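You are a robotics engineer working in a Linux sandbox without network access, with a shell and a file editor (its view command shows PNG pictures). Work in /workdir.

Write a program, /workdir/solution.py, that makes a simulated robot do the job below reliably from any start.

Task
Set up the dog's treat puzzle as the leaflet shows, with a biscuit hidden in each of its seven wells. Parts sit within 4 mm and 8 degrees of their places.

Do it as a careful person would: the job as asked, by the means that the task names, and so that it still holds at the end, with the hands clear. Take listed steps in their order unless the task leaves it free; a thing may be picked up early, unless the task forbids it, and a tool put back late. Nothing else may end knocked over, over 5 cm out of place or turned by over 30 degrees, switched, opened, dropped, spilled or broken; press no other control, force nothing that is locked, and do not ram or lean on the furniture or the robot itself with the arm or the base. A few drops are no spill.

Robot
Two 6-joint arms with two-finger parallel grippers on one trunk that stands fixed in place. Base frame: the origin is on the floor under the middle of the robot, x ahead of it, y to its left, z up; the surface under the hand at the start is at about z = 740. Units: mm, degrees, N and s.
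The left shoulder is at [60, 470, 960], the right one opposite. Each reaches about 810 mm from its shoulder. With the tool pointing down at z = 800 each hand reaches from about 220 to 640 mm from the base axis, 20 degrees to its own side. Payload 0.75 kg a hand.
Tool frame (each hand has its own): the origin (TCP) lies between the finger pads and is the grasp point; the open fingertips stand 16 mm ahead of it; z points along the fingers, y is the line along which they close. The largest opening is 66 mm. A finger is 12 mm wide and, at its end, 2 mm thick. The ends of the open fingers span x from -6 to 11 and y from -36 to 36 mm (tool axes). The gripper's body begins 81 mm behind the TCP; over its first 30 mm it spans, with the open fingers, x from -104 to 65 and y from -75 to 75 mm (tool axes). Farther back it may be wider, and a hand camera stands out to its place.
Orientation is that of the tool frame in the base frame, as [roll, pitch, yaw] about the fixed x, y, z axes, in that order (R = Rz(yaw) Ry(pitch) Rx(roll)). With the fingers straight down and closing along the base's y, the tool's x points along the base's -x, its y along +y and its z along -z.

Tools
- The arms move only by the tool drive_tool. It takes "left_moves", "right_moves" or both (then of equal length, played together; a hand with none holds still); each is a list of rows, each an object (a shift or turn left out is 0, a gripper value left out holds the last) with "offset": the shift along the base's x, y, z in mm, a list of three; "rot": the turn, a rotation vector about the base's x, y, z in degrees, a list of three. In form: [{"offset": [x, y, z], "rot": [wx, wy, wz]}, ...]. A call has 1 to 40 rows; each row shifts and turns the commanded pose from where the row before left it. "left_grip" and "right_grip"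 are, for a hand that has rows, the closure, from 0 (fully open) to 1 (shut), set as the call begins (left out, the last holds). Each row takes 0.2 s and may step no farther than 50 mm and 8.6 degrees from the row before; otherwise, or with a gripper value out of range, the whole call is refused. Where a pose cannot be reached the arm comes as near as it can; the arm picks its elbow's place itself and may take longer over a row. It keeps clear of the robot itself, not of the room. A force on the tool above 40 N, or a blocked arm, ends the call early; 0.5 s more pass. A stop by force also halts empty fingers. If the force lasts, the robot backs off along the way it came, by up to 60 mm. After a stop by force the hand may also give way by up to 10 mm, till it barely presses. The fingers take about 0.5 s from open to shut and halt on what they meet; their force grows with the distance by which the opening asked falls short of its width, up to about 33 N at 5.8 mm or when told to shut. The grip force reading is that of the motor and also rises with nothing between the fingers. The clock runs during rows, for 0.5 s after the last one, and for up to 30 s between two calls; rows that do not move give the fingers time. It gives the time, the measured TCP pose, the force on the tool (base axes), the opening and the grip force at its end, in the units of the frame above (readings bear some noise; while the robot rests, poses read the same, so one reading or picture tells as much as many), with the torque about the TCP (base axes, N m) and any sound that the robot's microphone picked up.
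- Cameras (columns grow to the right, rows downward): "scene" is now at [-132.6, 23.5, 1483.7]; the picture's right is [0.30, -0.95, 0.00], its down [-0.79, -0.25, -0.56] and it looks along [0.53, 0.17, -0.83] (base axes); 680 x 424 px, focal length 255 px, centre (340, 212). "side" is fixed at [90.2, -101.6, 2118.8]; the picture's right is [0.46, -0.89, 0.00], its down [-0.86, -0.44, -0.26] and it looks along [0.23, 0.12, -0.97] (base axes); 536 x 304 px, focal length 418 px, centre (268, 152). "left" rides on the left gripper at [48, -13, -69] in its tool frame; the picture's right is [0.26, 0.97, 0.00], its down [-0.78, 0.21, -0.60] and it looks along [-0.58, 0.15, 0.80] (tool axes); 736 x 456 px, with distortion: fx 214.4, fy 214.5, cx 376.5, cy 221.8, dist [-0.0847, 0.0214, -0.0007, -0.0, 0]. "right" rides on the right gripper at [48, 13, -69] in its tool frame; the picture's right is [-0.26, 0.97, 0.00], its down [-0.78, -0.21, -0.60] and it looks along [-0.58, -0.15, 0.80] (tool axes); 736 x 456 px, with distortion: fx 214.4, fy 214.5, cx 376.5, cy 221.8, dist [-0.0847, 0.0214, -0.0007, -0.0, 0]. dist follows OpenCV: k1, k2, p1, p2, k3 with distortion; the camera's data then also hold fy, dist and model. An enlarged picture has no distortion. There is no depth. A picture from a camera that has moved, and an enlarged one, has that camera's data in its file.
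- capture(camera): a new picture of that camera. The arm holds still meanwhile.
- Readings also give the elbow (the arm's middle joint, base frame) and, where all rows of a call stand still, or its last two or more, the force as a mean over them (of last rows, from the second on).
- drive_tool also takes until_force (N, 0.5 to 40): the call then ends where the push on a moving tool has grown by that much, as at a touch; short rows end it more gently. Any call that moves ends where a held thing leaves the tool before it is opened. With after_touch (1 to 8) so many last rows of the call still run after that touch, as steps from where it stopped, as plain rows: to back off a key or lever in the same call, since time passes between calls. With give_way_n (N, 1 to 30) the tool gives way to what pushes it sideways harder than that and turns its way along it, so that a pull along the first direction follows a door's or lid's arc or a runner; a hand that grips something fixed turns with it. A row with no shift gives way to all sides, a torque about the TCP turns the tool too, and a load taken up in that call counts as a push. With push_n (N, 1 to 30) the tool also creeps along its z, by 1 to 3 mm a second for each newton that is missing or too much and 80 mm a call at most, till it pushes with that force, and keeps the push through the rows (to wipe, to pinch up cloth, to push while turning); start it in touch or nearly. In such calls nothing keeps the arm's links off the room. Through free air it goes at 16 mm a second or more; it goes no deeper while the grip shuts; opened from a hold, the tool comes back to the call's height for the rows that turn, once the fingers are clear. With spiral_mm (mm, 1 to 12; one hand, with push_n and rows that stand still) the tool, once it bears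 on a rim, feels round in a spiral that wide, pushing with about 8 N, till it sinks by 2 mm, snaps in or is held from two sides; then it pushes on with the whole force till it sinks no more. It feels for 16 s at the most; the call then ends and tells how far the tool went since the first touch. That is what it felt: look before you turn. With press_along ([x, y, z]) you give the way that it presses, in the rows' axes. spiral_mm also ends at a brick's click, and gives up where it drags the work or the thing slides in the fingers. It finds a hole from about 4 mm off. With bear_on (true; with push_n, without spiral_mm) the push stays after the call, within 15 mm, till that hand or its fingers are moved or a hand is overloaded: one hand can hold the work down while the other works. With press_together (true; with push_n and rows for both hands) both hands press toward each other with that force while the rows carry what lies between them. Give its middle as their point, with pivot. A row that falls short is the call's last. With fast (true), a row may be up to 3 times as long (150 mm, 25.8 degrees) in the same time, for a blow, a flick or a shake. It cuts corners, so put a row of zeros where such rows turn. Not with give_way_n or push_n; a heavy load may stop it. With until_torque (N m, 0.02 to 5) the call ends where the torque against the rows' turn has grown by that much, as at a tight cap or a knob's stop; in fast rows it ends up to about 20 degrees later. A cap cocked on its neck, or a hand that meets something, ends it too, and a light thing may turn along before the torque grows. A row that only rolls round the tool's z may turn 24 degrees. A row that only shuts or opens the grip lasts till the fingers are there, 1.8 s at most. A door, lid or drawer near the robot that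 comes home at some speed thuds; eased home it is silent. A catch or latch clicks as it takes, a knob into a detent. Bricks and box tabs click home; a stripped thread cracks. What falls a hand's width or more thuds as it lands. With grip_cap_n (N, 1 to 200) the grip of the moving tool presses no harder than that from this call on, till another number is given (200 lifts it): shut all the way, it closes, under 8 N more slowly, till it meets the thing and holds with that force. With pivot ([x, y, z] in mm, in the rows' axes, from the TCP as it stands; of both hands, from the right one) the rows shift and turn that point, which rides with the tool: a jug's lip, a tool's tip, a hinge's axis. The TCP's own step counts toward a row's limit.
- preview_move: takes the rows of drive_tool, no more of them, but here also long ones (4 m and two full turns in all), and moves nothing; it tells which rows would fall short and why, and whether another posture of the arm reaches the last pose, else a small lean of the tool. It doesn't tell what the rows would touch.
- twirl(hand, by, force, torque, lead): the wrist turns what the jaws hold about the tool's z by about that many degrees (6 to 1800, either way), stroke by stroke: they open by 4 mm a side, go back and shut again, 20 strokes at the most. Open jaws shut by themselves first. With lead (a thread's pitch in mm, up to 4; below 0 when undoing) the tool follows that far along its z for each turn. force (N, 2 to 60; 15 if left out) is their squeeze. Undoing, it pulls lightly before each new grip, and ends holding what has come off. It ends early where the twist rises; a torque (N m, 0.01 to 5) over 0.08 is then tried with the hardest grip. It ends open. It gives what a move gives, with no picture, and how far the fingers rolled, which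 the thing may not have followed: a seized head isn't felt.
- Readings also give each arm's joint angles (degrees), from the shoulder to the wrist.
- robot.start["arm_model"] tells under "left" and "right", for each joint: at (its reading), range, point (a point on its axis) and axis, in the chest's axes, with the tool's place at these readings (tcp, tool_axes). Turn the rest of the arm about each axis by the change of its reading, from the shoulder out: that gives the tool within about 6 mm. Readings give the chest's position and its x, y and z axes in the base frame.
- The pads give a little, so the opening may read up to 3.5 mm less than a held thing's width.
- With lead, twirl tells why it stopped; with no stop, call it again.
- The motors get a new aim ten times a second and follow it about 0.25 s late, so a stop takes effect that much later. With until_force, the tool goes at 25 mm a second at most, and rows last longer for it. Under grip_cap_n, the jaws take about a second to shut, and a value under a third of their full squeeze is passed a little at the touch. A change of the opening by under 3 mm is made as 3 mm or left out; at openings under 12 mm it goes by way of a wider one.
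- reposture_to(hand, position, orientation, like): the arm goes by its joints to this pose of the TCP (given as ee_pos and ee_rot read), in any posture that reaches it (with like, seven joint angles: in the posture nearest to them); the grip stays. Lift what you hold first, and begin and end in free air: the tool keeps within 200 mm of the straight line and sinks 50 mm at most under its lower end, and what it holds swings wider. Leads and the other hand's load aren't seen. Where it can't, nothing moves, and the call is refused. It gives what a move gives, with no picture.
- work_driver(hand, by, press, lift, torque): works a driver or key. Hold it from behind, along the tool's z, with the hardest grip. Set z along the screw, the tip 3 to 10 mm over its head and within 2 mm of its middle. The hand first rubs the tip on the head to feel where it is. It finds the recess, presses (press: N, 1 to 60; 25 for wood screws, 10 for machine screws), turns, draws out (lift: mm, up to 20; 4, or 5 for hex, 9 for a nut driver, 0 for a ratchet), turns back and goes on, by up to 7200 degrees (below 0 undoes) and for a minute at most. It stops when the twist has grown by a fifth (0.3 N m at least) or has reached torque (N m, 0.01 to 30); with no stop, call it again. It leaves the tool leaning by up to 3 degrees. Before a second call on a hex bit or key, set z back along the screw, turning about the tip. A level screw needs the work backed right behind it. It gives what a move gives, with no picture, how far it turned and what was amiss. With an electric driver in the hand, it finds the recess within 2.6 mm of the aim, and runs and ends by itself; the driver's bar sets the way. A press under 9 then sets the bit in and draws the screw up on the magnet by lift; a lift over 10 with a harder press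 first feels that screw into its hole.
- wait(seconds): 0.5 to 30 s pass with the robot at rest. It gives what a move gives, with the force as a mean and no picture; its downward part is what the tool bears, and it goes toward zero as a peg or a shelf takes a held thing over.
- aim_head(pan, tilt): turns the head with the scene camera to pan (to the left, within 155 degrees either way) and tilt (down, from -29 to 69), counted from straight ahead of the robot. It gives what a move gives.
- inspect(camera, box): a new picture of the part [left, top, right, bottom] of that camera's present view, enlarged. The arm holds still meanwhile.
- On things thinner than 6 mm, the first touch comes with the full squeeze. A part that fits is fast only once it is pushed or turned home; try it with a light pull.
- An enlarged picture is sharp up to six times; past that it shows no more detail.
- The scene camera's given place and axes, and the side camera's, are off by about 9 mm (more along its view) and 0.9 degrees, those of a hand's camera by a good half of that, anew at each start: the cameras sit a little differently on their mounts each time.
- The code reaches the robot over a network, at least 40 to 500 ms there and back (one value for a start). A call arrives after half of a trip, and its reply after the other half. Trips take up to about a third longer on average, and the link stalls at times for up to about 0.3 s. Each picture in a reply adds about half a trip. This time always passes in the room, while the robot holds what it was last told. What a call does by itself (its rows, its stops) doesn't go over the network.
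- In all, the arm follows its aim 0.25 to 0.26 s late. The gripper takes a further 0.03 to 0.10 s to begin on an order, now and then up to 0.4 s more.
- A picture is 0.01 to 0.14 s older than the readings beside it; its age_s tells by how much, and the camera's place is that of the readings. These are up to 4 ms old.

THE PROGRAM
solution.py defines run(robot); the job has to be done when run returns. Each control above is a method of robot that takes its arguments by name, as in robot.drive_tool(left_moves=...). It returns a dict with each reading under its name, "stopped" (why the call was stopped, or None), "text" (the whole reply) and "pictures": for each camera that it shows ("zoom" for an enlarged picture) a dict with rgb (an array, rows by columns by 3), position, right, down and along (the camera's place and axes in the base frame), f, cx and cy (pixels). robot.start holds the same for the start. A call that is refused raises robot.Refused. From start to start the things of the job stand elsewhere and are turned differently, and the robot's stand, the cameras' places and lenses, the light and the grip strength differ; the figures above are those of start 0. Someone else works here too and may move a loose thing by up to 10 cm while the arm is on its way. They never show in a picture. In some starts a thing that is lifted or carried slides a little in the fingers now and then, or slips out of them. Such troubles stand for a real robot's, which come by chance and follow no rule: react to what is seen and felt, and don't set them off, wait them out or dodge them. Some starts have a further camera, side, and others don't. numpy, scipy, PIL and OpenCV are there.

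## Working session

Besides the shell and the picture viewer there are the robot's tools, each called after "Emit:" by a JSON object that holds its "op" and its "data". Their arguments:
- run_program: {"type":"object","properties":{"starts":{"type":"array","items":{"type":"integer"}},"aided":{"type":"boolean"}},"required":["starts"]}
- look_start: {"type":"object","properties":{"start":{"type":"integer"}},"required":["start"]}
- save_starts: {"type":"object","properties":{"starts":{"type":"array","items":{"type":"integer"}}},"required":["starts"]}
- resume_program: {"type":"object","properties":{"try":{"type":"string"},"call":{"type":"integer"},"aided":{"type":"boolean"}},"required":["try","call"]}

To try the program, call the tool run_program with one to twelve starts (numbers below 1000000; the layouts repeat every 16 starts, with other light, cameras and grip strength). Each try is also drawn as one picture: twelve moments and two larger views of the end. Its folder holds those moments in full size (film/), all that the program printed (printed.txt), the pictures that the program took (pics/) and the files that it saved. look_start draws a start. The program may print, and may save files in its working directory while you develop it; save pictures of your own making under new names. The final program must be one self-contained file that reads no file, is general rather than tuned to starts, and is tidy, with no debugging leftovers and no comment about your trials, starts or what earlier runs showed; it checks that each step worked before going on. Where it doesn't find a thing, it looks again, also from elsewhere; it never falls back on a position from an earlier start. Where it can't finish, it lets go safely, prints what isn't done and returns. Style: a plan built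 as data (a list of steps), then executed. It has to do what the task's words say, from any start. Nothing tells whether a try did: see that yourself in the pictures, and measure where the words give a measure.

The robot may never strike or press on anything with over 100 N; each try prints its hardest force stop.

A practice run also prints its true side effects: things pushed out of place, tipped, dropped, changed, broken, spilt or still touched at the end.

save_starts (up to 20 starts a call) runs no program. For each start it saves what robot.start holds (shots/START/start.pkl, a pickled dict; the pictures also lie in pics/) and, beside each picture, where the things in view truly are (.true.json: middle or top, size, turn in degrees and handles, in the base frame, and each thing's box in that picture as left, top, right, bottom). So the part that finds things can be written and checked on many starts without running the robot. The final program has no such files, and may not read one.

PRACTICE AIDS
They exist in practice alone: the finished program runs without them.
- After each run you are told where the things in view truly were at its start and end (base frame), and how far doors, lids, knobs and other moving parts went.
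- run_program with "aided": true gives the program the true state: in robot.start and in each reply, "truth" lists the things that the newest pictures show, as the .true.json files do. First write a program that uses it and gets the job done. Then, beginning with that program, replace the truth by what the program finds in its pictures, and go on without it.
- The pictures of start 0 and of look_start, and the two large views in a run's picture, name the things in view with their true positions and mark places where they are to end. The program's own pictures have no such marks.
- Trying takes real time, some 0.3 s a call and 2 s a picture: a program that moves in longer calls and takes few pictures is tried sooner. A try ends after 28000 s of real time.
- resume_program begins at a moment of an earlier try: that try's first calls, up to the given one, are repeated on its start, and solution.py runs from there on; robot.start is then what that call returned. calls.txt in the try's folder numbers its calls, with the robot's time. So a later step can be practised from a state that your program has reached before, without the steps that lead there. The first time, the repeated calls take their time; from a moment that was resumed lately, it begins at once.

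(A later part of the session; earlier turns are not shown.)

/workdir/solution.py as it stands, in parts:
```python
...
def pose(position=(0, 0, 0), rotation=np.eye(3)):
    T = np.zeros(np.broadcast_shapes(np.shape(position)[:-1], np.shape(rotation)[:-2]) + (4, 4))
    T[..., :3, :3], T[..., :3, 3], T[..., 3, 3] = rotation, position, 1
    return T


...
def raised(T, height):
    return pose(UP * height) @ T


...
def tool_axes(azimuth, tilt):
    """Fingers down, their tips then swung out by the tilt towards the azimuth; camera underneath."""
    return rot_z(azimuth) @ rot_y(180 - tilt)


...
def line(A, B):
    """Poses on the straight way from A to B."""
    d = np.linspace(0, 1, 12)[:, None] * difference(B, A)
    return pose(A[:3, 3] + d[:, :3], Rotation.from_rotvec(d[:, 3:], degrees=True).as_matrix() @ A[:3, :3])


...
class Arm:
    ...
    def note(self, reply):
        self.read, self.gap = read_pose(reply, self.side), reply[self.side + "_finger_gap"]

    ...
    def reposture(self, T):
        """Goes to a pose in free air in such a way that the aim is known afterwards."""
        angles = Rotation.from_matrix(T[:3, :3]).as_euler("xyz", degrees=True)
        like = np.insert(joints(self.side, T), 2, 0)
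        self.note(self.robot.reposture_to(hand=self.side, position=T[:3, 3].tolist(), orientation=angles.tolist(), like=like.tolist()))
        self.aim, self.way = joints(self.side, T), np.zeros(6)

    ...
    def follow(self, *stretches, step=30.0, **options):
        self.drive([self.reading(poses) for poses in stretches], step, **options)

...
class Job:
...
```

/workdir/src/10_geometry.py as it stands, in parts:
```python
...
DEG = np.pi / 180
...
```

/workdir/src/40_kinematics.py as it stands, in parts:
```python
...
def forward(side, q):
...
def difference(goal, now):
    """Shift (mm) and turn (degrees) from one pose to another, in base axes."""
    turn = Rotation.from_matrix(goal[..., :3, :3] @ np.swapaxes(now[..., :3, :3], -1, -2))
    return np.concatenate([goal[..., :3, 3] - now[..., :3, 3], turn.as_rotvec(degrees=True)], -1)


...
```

```bash
cd /workdir && cat > dev/raw.py <<'E'
from lib import *
d=sys.argv[1]; side=sys.argv[2]; raw=pickle.load(open(d+'/raw.pkl','rb')); ev,ctl=pickle.load(open(d+'/events.pkl','rb')); A={c[0]:c for c in ctl}
f=lambda v:' '.join(f'{x:5.2f}' if abs(x)<10 else f'{x:5.0f}' for x in v)
def jac(side,q): return difference(forward(side,q+.01*np.eye(6)),forward(side,q))/.01/DEG*[1e-3,1e-3,1e-3,DEG,DEG,DEG]
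for n,name,kw,r in raw:
    if n not in A or A[n][1]!=side or not int(sys.argv[3])<=n<=int(sys.argv[4]): continue
    c=A[n]; q=c[7]; qr=np.delete(r[side+'_joint angles'],2)*([-1,1,1,-1,1,-1] if side=='left' else 1)
    tau=jac(side,q)@np.r_[r[side+'_wrist_force'],r[side+'_moment']]
    print(n,'dq',f(q-c[2]),'|lag',f(c[8]-q),'|tau',f(-tau),'|',f((q-qr)[[1,2,4]]))
print(r['text'][:900])
E
python3 dev/raw.py runs/010_start14 left 20 84
```

```text
20 dq   -63    73   -69 -0.17 -5.21   -14 |lag -0.14 -0.51 -0.52 -0.02 -0.19 -0.12 |tau -0.31 -1.41 -3.12 -0.10 -2.13  0.02 | -0.21  0.21 -0.11
22 dq -1.71  4.07 -7.66  3.08  2.21   -51 |lag  0.07 -0.41 -0.77 -0.11  0.05 -0.03 |tau -0.78 -1.13 -2.98 -0.17 -2.37 -0.01 | -0.14  0.15  0.00
24 dq  0.42  0.51 -0.54 -0.47 -0.02   100 |lag  0.02 -0.75 -0.50  0.05  0.24  0.23 |tau -0.29  1.49  1.67 -0.08  0.82  0.02 | -0.13  0.20 -0.11
26 dq -0.21   -18    37  0.28   -47   -50 |lag -0.01 -2.71  0.30 -0.13 -0.56  0.29 |tau  0.41 -0.15  2.44 -0.03  1.50 -0.07 | -0.11  0.07 -0.07
28 dq   -10 -2.00    11 -0.17    19  0.72 |lag  0.02 -0.33  0.20 -0.14  0.07  0.38 |tau -0.44  1.20  1.01 -0.12  0.35  0.03 | -0.00  0.12 -0.03
30 dq  0.01  4.69 -0.28 -0.10 -4.11  0.04 |lag  0.16 -0.35 -0.08 -0.04 -0.33  0.39 |tau -0.17  1.07  0.47 -0.09 -0.19 -0.02 | -0.11  0.04  0.06
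32 dq -0.00  0.39  0.00  0.01 -0.50  0.07 |lag  0.26 -0.46 -0.08 -0.05 -0.77  0.44 |tau  0.33 -0.18 -1.48  0.09 -1.04 -0.03 | -0.12  0.04 -0.04
33 dq -0.02  1.70  0.04  0.07 -1.94 -0.13 |lag  0.35 -0.47 -0.12 -0.13 -0.70  0.60 |tau  0.33  0.32 -1.03  0.08 -0.88 -0.02 | -0.12  0.18 -0.08
35 dq    20    16   -43  0.03    27 -0.82 |lag  0.01 -0.61 -0.64 -0.14 -0.24  0.22 |tau -0.16 -1.31 -2.95  0.06 -2.31  0.00 | -0.07  0.10 -0.01
37 dq -0.20 -2.66  7.54 -0.05   -11 -0.06 |lag -0.07 -3.00  0.40 -0.10 -0.71  0.28 |tau  0.03  0.23  2.99  0.02  2.39  0.01 | -0.12  0.04  0.10
38 dq -0.06 -0.22  1.10  0.02 -0.88 -0.00 |lag -0.04 -2.78 -0.14 -0.11 -0.15  0.28 |tau  0.22 -0.02  2.80  0.14  2.31  0.04 | -0.15  0.14 -0.08
39 dq -0.01 -0.08  0.35 -0.05 -0.08  0.41 |lag -0.03 -2.70 -0.19 -0.06 -0.07  0.40 |tau -0.17 -0.10  2.56 -0.16  2.13 -0.03 | -0.13  0.08 -0.06
40 dq -0.09 -0.04  1.07  0.13 -2.23  2.03 |lag  0.06 -2.66  0.61 -0.19 -0.98  0.31 |tau -0.02  0.72  2.85 -0.06  1.99 -0.02 | -0.07  0.06 -0.09
42 dq  0.01 -0.51  0.32  0.04 -0.43  0.26 |lag  0.06 -3.06 -0.15 -0.23 -0.55  0.37 |tau  0.23 -1.73 -0.60  0.08  0.26 -0.01 | -0.18  0.18 -0.12
43 dq -0.01 -0.64  0.79 -0.03 -0.39  0.78 |lag  0.06 -2.88 -0.05 -0.19 -0.17  0.67 |tau  0.17 -0.03  2.48  0.07  1.95  0.04 | -0.12  0.17 -0.10
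44 dq  0.01 -0.05  0.13 -0.20  0.04 -2.55 |lag  0.18 -2.83  0.21  0.01 -0.20 -0.15 |tau  0.02 -0.39  1.52 -0.03  1.47 -0.03 | -0.06  0.10  0.03
45 dq  0.21 -0.12  0.51  0.01 -0.19 -0.00 |lag  0.10 -2.71 -0.11 -0.00 -0.02 -0.15 |tau  0.22 -0.36  2.08 -0.06  1.83 -0.06 | -0.09  0.11 -0.06
46 dq -0.01 -0.06  0.04  0.17  0.01 -2.28 |lag  0.11 -2.65 -0.15 -0.17 -0.03  0.04 |tau -0.13 -1.21 -0.05 -0.00  0.54 -0.03 | -0.14  0.15 -0.15
47 dq  0.00  0.88  0.12 -0.26 -0.78  2.29 |lag -0.13 -0.47 -0.27  0.09 -0.46  0.13 |tau  0.06  0.11 -1.53  0.01 -1.38 -0.00 | -0.17  0.07 -0.03
50 dq  0.00 -3.09 -0.84  0.03  4.14  0.04 |lag  0.00 -2.81 -0.78 -0.03 -0.10 -0.02 |tau  0.16 -2.09 -0.98  0.13  0.15  0.03 | -0.13  0.08  0.01
52 dq   -22  3.34 -5.87 -0.01    10 -3.26 |lag -0.04 -0.72  0.14 -0.02 -0.51  0.18 |tau  0.19 -1.09 -2.59  0.13 -1.76 -0.01 | -0.09  0.21 -0.11
54 dq  0.14  3.34  0.24  0.05 -3.92   -20 |lag  0.19 -0.19 -0.25 -0.01 -0.18 -0.01 |tau  0.09  0.99  0.75 -0.07  0.13 -0.04 | -0.25  0.35 -0.13
56 dq  0.04  0.68 -0.11 -0.01 -0.25 -0.07 |lag  0.27 -0.37 -0.14  0.00 -0.46  0.05 |tau  0.78  1.19  0.36  0.19 -0.31 -0.02 | -0.17  0.14  0.02
57 dq  0.17  1.29  0.19 -0.09 -1.75  0.14 |lag  0.18 -0.19 -0.34  0.10 -0.02 -0.09 |tau -0.37  1.98  1.49 -0.15  0.36  0.01 | -0.08  0.03 -0.03
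59 dq    15   -14    16 -0.26 -2.27   -15 |lag  0.00 -0.46  0.41  0.11 -0.52 -0.13 |tau -0.28  1.17  1.18 -0.06  0.32  0.02 | -0.11  0.21 -0.05
61 dq -0.27  0.14  4.70  0.19 -7.34 -0.25 |lag  0.07 -0.60  0.06 -0.09 -0.41  0.12 |tau  0.26  0.77  1.15  0.01  0.46 -0.07 | -0.07  0.12  0.00
62 dq -0.39  0.04 -0.10  1.23 -0.16 -0.08 |lag -0.04 -0.64 -0.47  0.24 -0.24  0.21 |tau  0.30 -0.48 -1.75  0.20 -1.18 -0.00 | -0.03  0.02  0.04
63 dq -0.09  0.46  0.01  0.31 -0.16  0.11 |lag  0.05 -0.13 -0.83 -0.07 -0.08  0.09 |tau  0.33 -0.26 -2.02  0.13 -1.47  0.00 | -0.07  0.13 -0.02
66 dq -0.02 -3.21 -1.09 -0.02  4.40  0.53 |lag  0.03 -2.70 -0.21 -0.02 -0.38 -0.00 |tau  0.61 -1.68 -0.40  0.14  0.44 -0.04 | -0.10  0.16 -0.01
68 dq   -23    18   -31 -0.89 -4.71    36 |lag -0.05 -0.88  0.08  0.07 -0.53  0.32 |tau  0.25 -0.81 -1.93  0.06 -1.47 -0.01 | -0.22  0.39 -0.22
70 dq  0.08  3.44 -1.25  0.05 -2.50  0.22 |lag  0.16 -0.27 -0.13  0.01 -0.46  0.34 |tau  0.18  2.12  1.63  0.07  0.59  0.02 | -0.08  0.14 -0.12
72 dq  0.11  0.92 -0.03 -0.04 -0.19  0.12 |lag  0.14 -0.70 -0.09  0.05 -0.98  0.22 |tau  0.51 -0.95 -2.82  0.20 -2.33 -0.01 | -0.16  0.20 -0.01
73 dq  0.02  0.09 -0.72 -0.13 -0.27  0.09 |lag  0.12 -0.79  0.03  0.18 -0.71  0.13 |tau  0.26 -1.95 -3.36  0.05 -2.33 -0.03 | -0.07  0.08  0.02
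74 dq  0.01  1.70 -0.75  0.03 -0.07  0.45 |lag  0.11 -0.59 -0.19  0.15 -0.64 -0.02 |tau  0.16 -0.05 -1.65  0.10 -1.62  0.04 | -0.07  0.03  0.04
76 dq    26   -17    22  2.30 -6.08 -6.78 |lag  0.18 -0.09 -0.40 -0.02 -0.33  0.18 |tau -0.06  1.42  1.48 -0.08  0.54 -0.02 | -0.11  0.13 -0.08
78 dq  0.01  2.05  0.41  0.21 -2.28  0.45 |lag  0.17 -0.01 -0.81 -0.23 -0.32  0.60 |tau  0.55  0.31 -0.79  0.22 -0.77  0.07 | -0.06  0.13 -0.06
79 dq  0.01  1.08 -0.29 -0.23 -0.99 -0.80 |lag  0.16 -0.25 -0.52  0.01 -0.56 -0.04 |tau -0.40  0.36 -1.14 -0.07 -0.94 -0.03 | -0.08  0.14 -0.05
82 dq  0.09 -3.15 -0.53 -0.40  3.54  1.15 |lag -0.00 -2.72 -0.41  0.23  0.06 -0.53 |tau -0.60 -1.67 -0.10 -0.16  0.56 -0.02 | -0.07  0.15 -0.12
84 dq    59   -76    58 -1.73    38    20 |lag  0.55 -0.76 -0.24 -0.36  0.24  0.44 |tau  0.08  0.15  1.56  0.01  1.04  0.05 | -0.12  0.10 -0.02
time_s: 194.4
left_ee_pos: [265.2, 525.2, 1022.6]
left_ee_rot: [176.7, 0.9, 178.7]
left_wrist_force: [4.4, 0.6, 1.3]
left_mean force: [5.06, 0.4, 0.79]
left_moment: [0.08, -0.14, 0.04]
left_finger_gap: 33.0
left_gripper_force: 0.1
left_joint angles: [-12.3, -28.7, 0.0, 124.4, -3.0, 82.7, -13.2]
left_elbow: [-30.0, 450.0, 1252.1]
right_ee_pos: [252.6, -515.5, 1022.7]
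right_ee_rot: [177.5, -0.6, -179.9]
right_wrist_force: [-0.4, 0.4, 0.4]
right_mean force: [0.12, -0.17, 0.01]
right_moment: [0.0, -0.01, -0.01]
right_finger_gap: 66.0
right_gripper_force: 0.1
right_joint angles: [-15.5, -29.6, 0.0, 125.0, 2.2, 85.9, -15.9]
right_elbow: [-33.0, -444.0, 1250.1]
left joints allow a turn about the tool's z of: [160.0, -180.0]
chest position: [0.1, -0.0, 960.1]
chest axes: [[1.0, 0.0, 0.0], [0.0, 1.0, 0.0], [0.0, 0.0, 1.0]]
head pan, tilt: [0.0, 50.1]
```

```bash
cd /workdir && cat > dev/exp4.py <<'E'

import pickle
def run(robot):
    job=Job(robot); log=[]; rng=np.random.default_rng(0)
    for s,a in job.arms.items(): a.reposture(job.PARKS[s])
    a=job.arms['left']; a.reposture(pose([420,-40,900],tool_axes(-55,20))); a.follow(line(a.tool,raised(a.tool,-50)))
    def call(tag,aim):
        d=difference(forward('left',aim),forward('left',a.aim)); r=robot.drive_tool(left_moves=[{"offset":d[:3].tolist(),"rot":d[3:].tolist()}]); a.aim=aim; a.note(r)
        log.append((tag,aim.copy(),a.q,np.delete(r['left_joint angles'],2),r['time_s'],a.read))
    home=a.aim.copy()
    for i in range(3): call(-1,a.aim)
    for j,amp in((2,1.6),(4,1.2),(1,2.6),(0,.6),(3,1.0)):
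        for k in range(14):
            aim=a.aim.copy(); aim[j]=np.clip(home[j]+amp*rng.uniform(-1,1)-(1.3 if j==1 else 0),aim[j]-3,aim[j]+3)
            if k%2: aim[j]=a.aim[j]+np.sign(last)*amp*rng.uniform(.08,.3)
            last=aim[j]-a.aim[j]
            for i in range(4): call(j,aim)
    pickle.dump(log,open('log.pkl','wb'))
E
cat src/*.py dev/exp4.py > solution.py
```

```text
(no output)
```

Emit:
{"op": "run_program", "data": {"starts": [14], "aided": true}}

```text
start 14: the program ran to its end; ended at 233 s after 287 calls; force stops 0; side effects: none; picture: runs/011_start14/film.png
truly, at the start (base frame, mm): dog puzzle board middle [446.0, 11.0, 759.0], turned -90.0 degrees; round dog biscuit middle [451.0, -475.0, 747.0], turned -103.0 degrees; round dog biscuit middle [272.0, -142.0, 747.0], turned -76.0 degrees; round dog biscuit middle [318.0, -19.0, 747.0], turned -52.0 degrees; round dog biscuit middle [286.0, 85.0, 747.0], turned -48.0 degrees; round dog biscuit middle [402.0, -280.0, 754.0], turned 90.0 degrees; round dog biscuit middle [317.0, -322.0, 754.0], turned -39.0 degrees; round dog biscuit middle [645.0, -482.0, 747.0], turned 153.0 degrees; blue sliding cover middle [440.0, 205.0, 760.0], turned -90.0 degrees; red sliding cover middle [309.0, 223.0, 760.0], turned -83.0 degrees; yellow sliding cover middle [461.0, 444.0, 753.0], turned -112.0 degrees; bone stop block middle [340.0, 348.0, 760.0], turned -77.0 degrees; green hiding cup middle [554.0, 359.0, 766.0], turned 1.0 degrees; orange hiding cup middle [604.0, 126.0, 762.0], turned 80.0 degrees; orange hiding cup middle [506.0, -302.0, 769.0], turned -149.0 degrees; green hiding cup middle [603.0, 51.0, 762.0], turned -32.0 degrees
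truly, at the end (base frame, mm): dog puzzle board middle [446.0, 11.0, 759.0], turned -90.0 degrees; round dog biscuit middle [451.0, -475.0, 747.0], turned -103.0 degrees; round dog biscuit middle [272.0, -142.0, 747.0], turned -76.0 degrees; round dog biscuit middle [318.0, -19.0, 747.0], turned -52.0 degrees; round dog biscuit middle [286.0, 85.0, 747.0], turned -48.0 degrees; round dog biscuit middle [402.0, -280.0, 754.0], turned 90.0 degrees; round dog biscuit middle [317.0, -322.0, 754.0], turned -39.0 degrees; round dog biscuit middle [645.0, -482.0, 747.0], turned 153.0 degrees; blue sliding cover middle [440.0, 205.0, 760.0], turned -90.0 degrees; red sliding cover middle [309.0, 223.0, 760.0], turned -83.0 degrees; yellow sliding cover middle [461.0, 444.0, 753.0], turned -112.0 degrees; bone stop block middle [340.0, 348.0, 760.0], turned -77.0 degrees; green hiding cup middle [554.0, 359.0, 766.0], turned 1.0 degrees; orange hiding cup middle [604.0, 126.0, 762.0], turned 80.0 degrees; orange hiding cup middle [506.0, -302.0, 769.0], turned -149.0 degrees; green hiding cup middle [603.0, 51.0, 762.0], turned -32.0 degrees
```

```bash
cd /workdir && python3 - <<'E'
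import sys; sys.path.insert(0,'/workdir/dev')
from lib import *
log=pickle.load(open('runs/011_start14/log.pkl','rb')); f=lambda v:' '.join(f'{x:5.2f}' for x in v)
print(log[2][2])
for k in range(3,len(log),4):
    j=log[k][0]; p=log[k-1]; L=log[k:k+4]
    if j in(0,3) and (k//4)%14>7: continue
    print(j,f'da {L[0][1][j]-p[1][j]:5.2f} dq',f([l[2][j]-p[2][j] for l in L]),f'lag {L[3][1][j]-L[3][2][j]:5.2f} | all',f((L[3][2]-p[2])[:5]))
E
```

```text
[-54.63  49.6   55.63  -0.18  56.57   0.27]
2 da  0.44 dq  0.97  0.92  1.11  1.21 lag -0.07 | all -0.07 -0.07  1.21  0.27 -0.85
2 da  0.14 dq  0.03 -0.24 -0.21 -0.25 lag  0.32 | all  0.02  0.28 -0.25 -0.25  0.47
2 da -2.13 dq -1.69 -1.92 -1.82 -1.84 lag  0.03 | all -0.04  0.04 -1.84  0.13 -0.10
2 da -0.45 dq -0.22 -0.25 -0.11 -0.11 lag -0.31 | all -0.01  0.03 -0.11  0.00 -0.22
2 da  2.34 dq  1.99  2.30  2.39  2.44 lag -0.42 | all  0.01  0.08  2.44 -0.08 -0.32
2 da  0.32 dq  0.10  0.02  0.10  0.18 lag -0.28 | all  0.06  0.04  0.18 -0.14 -0.02
2 da  0.73 dq  0.77  0.85  0.92  0.96 lag -0.51 | all -0.04 -0.04  0.96  0.03 -0.12
2 da  0.13 dq  0.18  0.25  0.33  0.36 lag -0.74 | all  0.01  0.04  0.36 -0.04 -0.20
2 da -0.38 dq -0.05  0.07  0.06  0.02 lag -1.14 | all -0.01 -0.03  0.02  0.00  0.01
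2 da -0.38 dq -0.84 -0.91 -0.98 -1.02 lag -0.50 | all -0.01  0.05 -1.02  0.00  0.77
2 da -1.80 dq -1.29 -1.18 -1.29 -1.37 lag -0.92 | all -0.01 -0.01 -1.37  0.19 -0.12
2 da -0.32 dq -0.88 -0.93 -0.88 -0.96 lag -0.28 | all  0.01 -0.02 -0.96 -0.13  0.18
2 da  0.72 dq  0.30  0.43  0.35  0.39 lag  0.05 | all  0.02  0.09  0.39  0.04 -0.08
2 da  0.14 dq  0.46  0.54  0.57  0.79 lag -0.61 | all -0.04 -0.10  0.79  0.01 -0.59
4 da -0.90 dq -0.29 -0.30 -0.32 -0.34 lag -0.28 | all  0.03  0.10 -0.16 -0.14 -0.34
4 da -0.27 dq  0.00 -0.16 -0.13 -0.13 lag -0.42 | all -0.00 -0.07  0.00 -0.00 -0.13
4 da  1.45 dq  0.49  0.55  0.45  0.40 lag  0.62 | all -0.03  0.05  0.35  0.14  0.40
4 da  0.36 dq  0.29  0.44  0.39  0.36 lag  0.62 | all  0.03 -0.01  0.05 -0.01  0.36
4 da  0.52 dq  0.59  0.82  0.86  0.89 lag  0.25 | all -0.02 -0.01 -0.08  0.01  0.89
4 da  0.27 dq  0.01 -0.01 -0.04 -0.06 lag  0.58 | all -0.00 -0.02  0.08  0.00 -0.06
4 da -0.97 dq -0.03  0.01 -0.09 -0.04 lag -0.35 | all  0.02  0.02 -0.17 -0.09 -0.04
4 da -0.13 dq -0.04 -0.05 -0.03 -0.01 lag -0.47 | all -0.00  0.06 -0.35 -0.00 -0.01
4 da  0.21 dq  0.00  0.05  0.05  0.07 lag -0.33 | all -0.00  0.05 -0.11  0.00  0.07
4 da  0.18 dq -0.23 -0.07 -0.08 -0.11 lag -0.04 | all  0.02  0.03 -0.02 -0.01 -0.11
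4 da -0.74 dq -0.76 -0.80 -0.84 -0.87 lag  0.09 | all -0.00 -0.07  0.44 -0.00 -0.87
4 da -0.34 dq  0.14  0.14 -0.01  0.01 lag -0.27 | all -0.03 -0.03 -0.18  0.01  0.01
4 da  0.04 dq  0.03  0.05 -0.07 -0.11 lag -0.12 | all -0.03  0.02 -0.01  0.09 -0.11
4 da  0.18 dq -0.01 -0.06  0.12  0.07 lag -0.02 | all -0.01  0.04 -0.01  0.00  0.07
1 da -0.81 dq -0.05 -0.05 -0.03 -0.04 lag -1.94 | all -0.01 -0.04  0.04  0.25  0.00
1 da -0.43 dq  0.04  0.01 -0.06 -0.08 lag -2.30 | all -0.02 -0.08  0.04  0.05 -0.16
1 da  1.97 dq  0.22  0.46  0.45  0.47 lag -0.80 | all -0.04  0.47  0.03 -0.07  0.10
1 da  0.56 dq  0.20  0.26  0.25  0.25 lag -0.49 | all -0.02  0.25 -0.06  0.13 -0.20
1 da -3.00 dq -0.96 -1.11 -1.15 -1.16 lag -2.33 | all -0.06 -1.16  0.86  0.02 -0.40
1 da -0.66 dq -0.30 -0.58 -0.57 -0.59 lag -2.40 | all  0.00 -0.59 -0.10 -0.12  0.20
1 da -0.29 dq -0.09 -0.07 -0.08 -0.14 lag -2.55 | all -0.03 -0.14 -0.45  0.01  0.38
1 da -0.24 dq  0.00 -0.02 -0.08 -0.06 lag -2.73 | all  0.04 -0.06 -0.16 -0.14  0.22
1 da  0.74 dq -0.04 -0.10 -0.11 -0.13 lag -1.86 | all  0.02 -0.13  0.18 -0.01 -0.45
1 da  0.47 dq  0.06  0.04  0.04  0.00 lag -1.39 | all -0.04  0.00 -0.11  0.14  0.31
1 da  1.93 dq  0.90  0.94  0.97  0.98 lag -0.45 | all  0.04  0.98 -0.10 -0.22 -0.18
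1 da  0.24 dq  0.31  0.34  0.33  0.33 lag -0.53 | all  0.05  0.33  0.04 -0.02  0.04
1 da -2.27 dq  0.03  0.05 -0.06 -0.07 lag -2.74 | all  0.08 -0.07 -0.10 -0.07  0.27
1 da -0.26 dq -0.09 -0.07 -0.11 -0.10 lag -2.90 | all -0.01 -0.10 -0.24  0.13  0.14
0 da  0.10 dq  0.00  0.01  0.04  0.04 lag  0.05 | all  0.04 -0.15 -0.01 -0.02 -0.04
0 da  0.14 dq  0.09  0.10  0.11  0.14 lag  0.05 | all  0.14 -0.11 -0.00 -0.05  0.01
0 da -0.59 dq -0.30 -0.35 -0.35 -0.36 lag -0.19 | all -0.36 -0.10  0.11  0.06 -0.11
0 da -0.10 dq -0.10 -0.11 -0.11 -0.11 lag -0.18 | all -0.11 -0.06  0.01  0.00  0.05
0 da -0.02 dq -0.04 -0.04 -0.04 -0.05 lag -0.14 | all -0.05 -0.07 -0.10  0.02  0.07
0 da -0.17 dq -0.16 -0.19 -0.20 -0.21 lag -0.10 | all -0.21 -0.05 -0.01 -0.03 -0.05
0 da  0.57 dq  0.19  0.20  0.20  0.21 lag  0.27 | all  0.21 -0.13  0.25  0.04 -0.32
0 da  0.11 dq  0.13  0.14  0.15  0.16 lag  0.23 | all  0.16 -0.08 -0.04 -0.02  0.02
3 da -0.17 dq  0.01  0.00  0.01  0.01 lag -0.33 | all -0.03 -0.06 -0.01  0.01 -0.04
3 da -0.24 dq  0.01  0.02  0.03  0.03 lag -0.60 | all -0.07 -0.05 -0.03  0.03  0.08
3 da  1.27 dq  0.33  0.49  0.49  0.49 lag  0.18 | all -0.02 -0.04 -0.24  0.49  0.07
3 da  0.24 dq  0.50  0.50  0.51  0.51 lag -0.09 | all  0.03  0.04 -0.09  0.51  0.04
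3 da -0.25 dq  0.14  0.00  0.01  0.01 lag -0.34 | all -0.02 -0.03  0.16  0.01 -0.13
3 da -0.08 dq  0.01  0.01  0.02  0.02 lag -0.45 | all -0.06 -0.07  0.12  0.02 -0.05
3 da -0.04 dq -0.53 -0.53 -0.53 -0.53 lag  0.04 | all  0.02  0.03 -0.38 -0.53  0.35
3 da -0.29 dq -0.01 -0.01 -0.00 -0.00 lag -0.25 | all  0.01 -0.08  0.13 -0.00 -0.15
```

```bash
cd /workdir && wc -l src/*.py && cat build.sh
```

```text
   97 src/10_geometry.py
  205 src/20_shapes.py
  205 src/30_vision.py
   54 src/40_kinematics.py
   62 src/45_rig.py
  113 src/47_arm.py
  266 src/50_scene.py
  167 src/60_planner.py
  307 src/70_job.py
 1476 total
#!/bin/bash
# build.sh final | build.sh dev [PICK] [RESUME]
cd /workdir
cat src/*.py > solution.py
if [ "$1" != final ]; then printf '\nPICK = %s\nRESUME = %s\n' "${2:-None}" "${3:-None}" >> solution.py; cat ${EXTRA:-} dev/hook.py >> solution.py; fi
python3 -c "import ast;ast.parse(open('/workdir/solution.py').read())"
```

```bash
cd /workdir && cat src/00*.py src/10*.py src/20*.py
```

```text
import itertools
from dataclasses import dataclass
from functools import cached_property, lru_cache

import cv2
import numpy as np
from scipy.spatial.transform import Rotation

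# ---------------------------------------------------------------- rigid motions
# Poses are 4 x 4 matrices in mm. A small motion is six numbers: a rotation
# vector (radians), then a shift, both in the axes of the thing that moves.

DEG = np.pi / 180
UP = np.array([0.0, 0.0, 1.0])
TABLE = 740.0


def pose(position=(0, 0, 0), rotation=np.eye(3)):
    T = np.zeros(np.broadcast_shapes(np.shape(position)[:-1], np.shape(rotation)[:-2]) + (4, 4))
    T[..., :3, :3], T[..., :3, 3], T[..., 3, 3] = rotation, position, 1
    return T


def turn_about(axis, degrees):
    i, j = (axis + 1) % 3, (axis + 2) % 3
    c, s = np.cos(degrees * DEG), np.sin(degrees * DEG)
    R = np.zeros(np.shape(degrees) + (3, 3))
    R[..., axis, axis], R[..., i, i], R[..., j, j], R[..., j, i], R[..., i, j] = 1, c, c, s, -s
    return R


def rot_y(degrees):
    return turn_about(1, degrees)


def rot_z(degrees):
    return turn_about(2, degrees)


def inv(T):
    return pose(-T[:3, :3].T @ T[:3, 3], T[:3, :3].T)


def apply(T, points):
    if T.ndim > 2:
        return points @ T[:, :3, :3].transpose(0, 2, 1) + T[:, None, :3, 3]
    return np.asarray(points, float) @ T[:3, :3].T + T[:3, 3]


def motion(x):
    return pose(x[3:], Rotation.from_rotvec(x[:3]).as_matrix())


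def motion_of(T):
    return np.r_[Rotation.from_matrix(T[:3, :3]).as_rotvec(), T[:3, 3]]


def raised(T, height):
    return pose(UP * height) @ T


def spun(T, degrees):
    """The pose turned about its own z."""
    return T @ pose(rotation=rot_z(degrees))


def norm(v):
    return float(np.linalg.norm(v))


def unit(v):
    return v / (np.linalg.norm(v, axis=-1, keepdims=True) + 1e-12)


def wrap(degrees, period=360):
    return (degrees + period / 2) % period - period / 2


def yaw_of(T):
    return np.arctan2(T[1, 0] - T[0, 1], T[0, 0] + T[1, 1]) / DEG


def lean_of(T):
    return np.arccos(np.clip(T[2, 2], -1, 1)) / DEG


def spread(turn, shift, frame=None):
    """Covariance of a small motion (degrees, mm) about a frame given in the mover's axes."""
    cov = np.diag(np.r_[np.broadcast_to(turn, 3) * DEG, np.broadcast_to(shift, 3)] ** 2)
    return cov if frame is None else adjoint(frame) @ cov @ adjoint(frame).T


def adjoint(T):
    R = T[:3, :3]
    return np.block([[R, np.zeros((3, 3))], [np.cross(T[:3, 3], R.T).T, R]])


# ---------------------------------------------------------------- the things' shapes
# An edge point is a row: place (3), direction (3, anticlockwise round what it
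# bounds as the camera sees it) and the number of the cue in which it shows.

COLOUR, LIGHT, CREASE, DOT = range(4)    # a crease shows as a step in light either way


def segment(a, b, cue, spacing=3.0):
    a, b = np.array(a, float), np.array(b, float)
    count = max(int(round(norm(b - a) / spacing)), 1)
    places = a + (np.arange(count)[:, None] + 0.5) / count * (b - a)
    return np.c_[places, np.tile(unit(b - a), (count, 1)), np.full(count, cue)]


def chain(corners, z, cue, spacing=3.0):
    return np.vstack([segment((*a, z), (*b, z), cue, spacing) for a, b in zip(corners, corners[1:])])


def circle(x, y, z, radius, cue=0, count=40, hole=False):
    angle = (np.arange(count) + 0.5) / count * 2 * np.pi
    out = np.c_[np.cos(angle), np.sin(angle), np.zeros(count)]
    return np.c_[(x, y, z) + radius * out, np.cross(UP, out) * (-1 if hole else 1), np.full(count, cue)]


def turned(profile, x=0.0, y=0.0, count=40):
    """The corners of a round convex solid from its (radius, height) profile."""
    return np.vstack([circle(x, y, z, radius, count=count)[:, :3] for radius, z in profile])


def box(half_x, half_y, low, high, bevel=0.0):
    signs = np.array(list(itertools.product((-1, 1), repeat=3)))
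    half = np.array([half_x, half_y, (high - low) / 2])
    return np.vstack([signs * (half - bevel * (1 - axis)) for axis in np.eye(3)]) + UP * (high + low) / 2


class Board:
    """The puzzle board: x runs along the track to its open end, y from the track to the ringed wells."""

    HALF = (130.0, 88.0)
    DECK, WALL, LIP, RING, WELL_FLOOR = 27.0, 33.9, 37.9, 34.4, 9.7
    TRACK_Y, RING_Y = -43.0, 46.0
    TRACK_WELLS = [(x, -43.0) for x in (-81.0, -27.0, 27.0)]
    RING_WELLS = [(x, 46.0) for x in (-96.0, -32.0, 32.0, 96.0)]
    INNER, OUTER, LIP_END, LIP_GAP = (108.4, 29.0), (119.7, 38.8), 51.8, 22.1
    ENTRY = (80.3, -43.0)

    def __init__(self):
        (x, y), (xi, yi), (xo, yo), end, gap = self.HALF, self.INNER, self.OUTER, self.LIP_END, self.LIP_GAP
        track = [chain([(-xo, gap), (end, gap), (end, yo), (-xo, yo), (-xo, gap)], self.LIP, LIGHT),
                 chain([(-xo, -yo), (end, -yo), (end, -gap), (-xo, -gap), (-xo, -yo)], self.LIP, LIGHT),
                 chain([(end, -yo), (xo, -yo), (xo, yo), (end, yo)], self.WALL, LIGHT),
                 chain([(end, yi), (xi, yi), (xi, -yi), (end, -yi)], self.WALL, LIGHT),
                 chain([(-xo, gap), (-xo, -gap)], self.WALL, LIGHT),
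                 chain([(-xi, -gap), (-xi, gap)], self.WALL, LIGHT)]
        rows = [np.vstack(track) + np.r_[0, self.TRACK_Y, np.zeros(5)],
                chain([(-x, -y), (x, -y), (x, y), (-x, y), (-x, -y)], self.DECK, COLOUR, 4.0)]
        for well in self.TRACK_WELLS + self.RING_WELLS:
            rows += [circle(*well, self.DECK - 2, 14.4, LIGHT, 30, hole=True),
                     circle(*well, self.WELL_FLOOR, 14.4, LIGHT, 16)]
        for well in self.RING_WELLS:
            rows += [circle(*well, self.RING, 28.0, LIGHT, 48),
                     circle(*well, self.RING, 24.8, LIGHT, 24, hole=True),
                     circle(*well, self.RING - 2.8, 23.0, LIGHT, 36, hole=True)]
        self.rows, self.eye, self.in_sight = np.vstack(rows), np.zeros(3), None
        self.solids = [box(*self.HALF, 0, self.LIP)]

    @classmethod
    def height(cls, x, y):
        off = np.abs(y - cls.TRACK_Y)
        z = np.where((np.abs(x) < cls.HALF[0]) & (np.abs(y) < cls.HALF[1]), cls.DECK, 0.0)
        frame = (np.abs(x) < cls.OUTER[0]) & (off < cls.OUTER[1])
        z = np.where(frame & ((np.abs(x) > cls.INNER[0]) | (off > cls.INNER[1])), cls.WALL, z)
        z = np.where(frame & (x < cls.LIP_END) & (off > cls.LIP_GAP), cls.LIP, z)
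        to_track = np.hypot(x + 27 - 54 * np.clip(np.round((x + 27) / 54), -1, 1), off)
        to_ring = np.hypot(x - 32 - 64 * np.clip(np.round((x - 32) / 64), -2, 1), y - cls.RING_Y)
        to_well = np.minimum(to_track, to_ring)
        z = np.where(to_well < 16.4, np.where(to_well < 14.4, cls.WELL_FLOOR, cls.DECK - 16.4 + to_well), z)
        return np.where((to_ring > 23) & (to_ring < 28), cls.RING - 1.55 * np.clip(24.8 - to_ring, 0, None), z)

    @classmethod
    def shows(cls, points, eye):
        """Which of the points the board itself does not hide from the eye."""
        reach = np.r_[np.arange(1.5, 30, 1.5), np.arange(30, 110, 3.0)]
        ray = points[:, None] + unit(eye - points)[:, None] * reach[:, None]
        return (cls.height(ray[..., 0], ray[..., 1]) < ray[..., 2] + 0.3).all(1)

    def edges(self, eye):
        if self.in_sight is None or norm(eye - self.eye) > 0.03 * norm(eye):
            self.eye, self.in_sight = eye, self.rows[self.shows(self.rows[:, :3], eye)]
        return self.in_sight

    @staticmethod
    def cues(view):
        return [-view.tint.sum(2) / 1.4, view.light]


def outline(solids, eye, spacing):
    """Edge points on the outline of some convex solids, as the eye sees them."""
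    to_middle = solids[0].mean(0) - eye
    ahead = unit(to_middle)
    right = unit(np.cross(ahead, np.eye(3)[np.abs(ahead).argmin()]))
    axes = np.array([right, np.cross(ahead, right), ahead]).T

    def flat(points):
        local = (points - eye) @ axes
        return local[:, :2] / np.maximum(local[:, 2:], 1) * norm(to_middle)

    rims = [solid[cv2.convexHull(np.float32(flat(solid)), clockwise=True, returnPoints=False)[:, 0]]
            for solid in solids]
    rows = []
    for rim in rims:
        sides = np.roll(rim, -1, 0) - rim
        ends = np.cumsum(np.linalg.norm(sides, axis=1))
        at = np.arange(0.5 * spacing, ends[-1], spacing)
        j = np.searchsorted(ends, at)
        places = rim[j] + sides[j] - unit(sides[j]) * (ends[j] - at)[:, None]
        free = np.ones(len(at), bool)
        for other in (flat(r) for r in rims if r is not rim):
            along, to = unit(np.roll(other, -1, 0) - other), flat(places)[:, None] - other
            free &= (along[:, 0] * to[..., 1] - along[:, 1] * to[..., 0]).max(1) > 0.4
        rows.append(np.c_[places, unit(sides[j]), np.full(len(at), COLOUR)][free])
    return np.vstack(rows)


def slab(x_low, x_high, y_low, y_high, z):
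    return np.array([[x, y, z] for x in (x_low, x_high) for y in (y_low, y_high)], float)


class Fingers:
    """Both fingers at an opening, in the tool's axes."""

    END = np.array([3.6, 0.0, 15.0])    # midway between their ends

    def __init__(self, gap):
        root = np.r_[slab(-21.2, 21.5, 5.2, 5.2, -43), slab(-14.0, 20.6, 25.0, 25.0, -43)]
        tip = np.r_[slab(-1.5, 7.5, 0, 0, 15), slab(-1.5, 8.7, 0.3, 0.3, 15), root]
        ring = circle(20.5, -56.0, 0, 11.5, count=16)[:, [0, 2, 1]]
        knuckle = np.r_[root, ring + (0, 6, 0), ring + (0, 28, 0)]
        carriage = np.r_[root, slab(-24, 20, 7, 30, -63), slab(-14, 20, 8, 40, -86)]
        self.solids = [(solid + (0, gap / 2, 0)) * (1, side, 1) for solid in (tip, knuckle, carriage) for side in (-1, 1)]

    def edges(self, eye):
        rows = outline(self.solids[:2], eye, 1.0)
        return rows[rows[:, 2] > -29]

    @staticmethod
    def cues(view):
        return [-view.grey / 150]


class Shape:
    """A loose part as a few convex solids, standing on z = 0."""

    def __init__(self, solids, period=0, marks=(), shaded=0.0):
        self.solids = solids
        self.period = period    # it looks the same after a turn by so many degrees; 0 if it is round
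        self.marks = np.vstack([np.zeros((0, 7)), *marks])     # edges on its top
        self.clear = [solid[solid[:, 2] >= shaded] for solid in solids]     # lower down its outline is lost in shade
        points = np.vstack(solids)
        self.radius, self.height = np.hypot(*points[:, :2].T).max(), points[:, 2].max()
        self.half_width, self.middle = points[:, 0].max(), self.clear[0][:, 2].mean()

    def edges(self, eye):
        places, along, cue = self.marks[:, :3], self.marks[:, 3:6], self.marks[:, 6]
        to_eye = unit(eye - places)
        facing = (np.cross(along, UP) * to_eye).sum(1) > 0.1
        shown = (to_eye[:, 2] > 0.15) & ((cue == DOT) | (norm(eye) < 300) & (facing | (cue == LIGHT)))
        return np.vstack([outline(self.clear, eye, self.radius / 20 + 0.5), self.marks[shown]])


LOBES = list(itertools.product((-5.0, 5.0), (-17.0, 17.0)))
BISCUIT = Shape([turned([(12, 0), (13, 1.4), (13, 13.5), (11.9, 14.9)])],
                marks=[circle(0, 0, 15.1, 5.8, DOT, 32), circle(0, 0, 14.9, 11.9, CREASE, 40)])
CUP = Shape([turned([(22, 0), (22.2, 4), (18, 41.2), (6, 45)])], marks=[circle(0, 0, 41.2, 18, CREASE, 60)])
COVER = Shape([box(26.5, 28, 0, 4.5, 0.8), turned([(10, 4.5), (10, 25.6), (8.6, 27)], count=24)], 180)
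BONE = Shape([box(26.5, 28, 0, 12.1, 0.8), box(6, 17, 12, 27, 2)]
             + [turned([(7, 12), (7, 26), (5, 28.1)], *lobe, 16) for lobe in LOBES], 180,
             [circle(*lobe, 28.1, 5, LIGHT, 12) for lobe in LOBES], shaded=11)

# Tints are log ratios of red to green and of green to blue, against the board's grey.
TINTS = {"wood": (0.21, 0.31), "mat": (-0.3, 0.07), "grey": (0.03, 0.03), "biscuit": (0.37, 0.54), "dot": (0.62, 0.24),
         "orange": (0.66, 0.95), "red": (1.0, 0.15), "yellow": (0.15, 0.85), "green": (-0.52, 0.7), "blue": (-0.25, -0.38)}


@dataclass
class Kind:
    shape: Shape
    tints: tuple        # the names of those that it shows
    pure: tuple         # the tint that its outline is measured against
    pale: float = 0.0   # how much its brightness counts as well

    def cues(self, view):
        colour = self.pale * np.log(view.grey + 12) - np.hypot(*(view.tint - np.float32(self.pure)).transpose(2, 0, 1))
        return [colour, view.light, view.light, view.tint[..., 0] - view.tint[..., 1]]


KINDS = {"biscuit": Kind(BISCUIT, ("biscuit", "dot"), (0.6, 0.9)),
         "blue": Kind(COVER, ("blue",), (-0.5, -0.9)),
         "red": Kind(COVER, ("red", "dot"), (1.6, 0.15)),
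         "yellow": Kind(COVER, ("yellow",), (0.15, 1.8)),
         "bone": Kind(BONE, ("grey",), (0.08, 0.08), 0.4),
         "green": Kind(CUP, ("green",), (-0.9, 1.0)),
         "orange": Kind(CUP, ("orange",), (0.9, 1.4))}

cat: 'src/00*.py': No such file or directory
```

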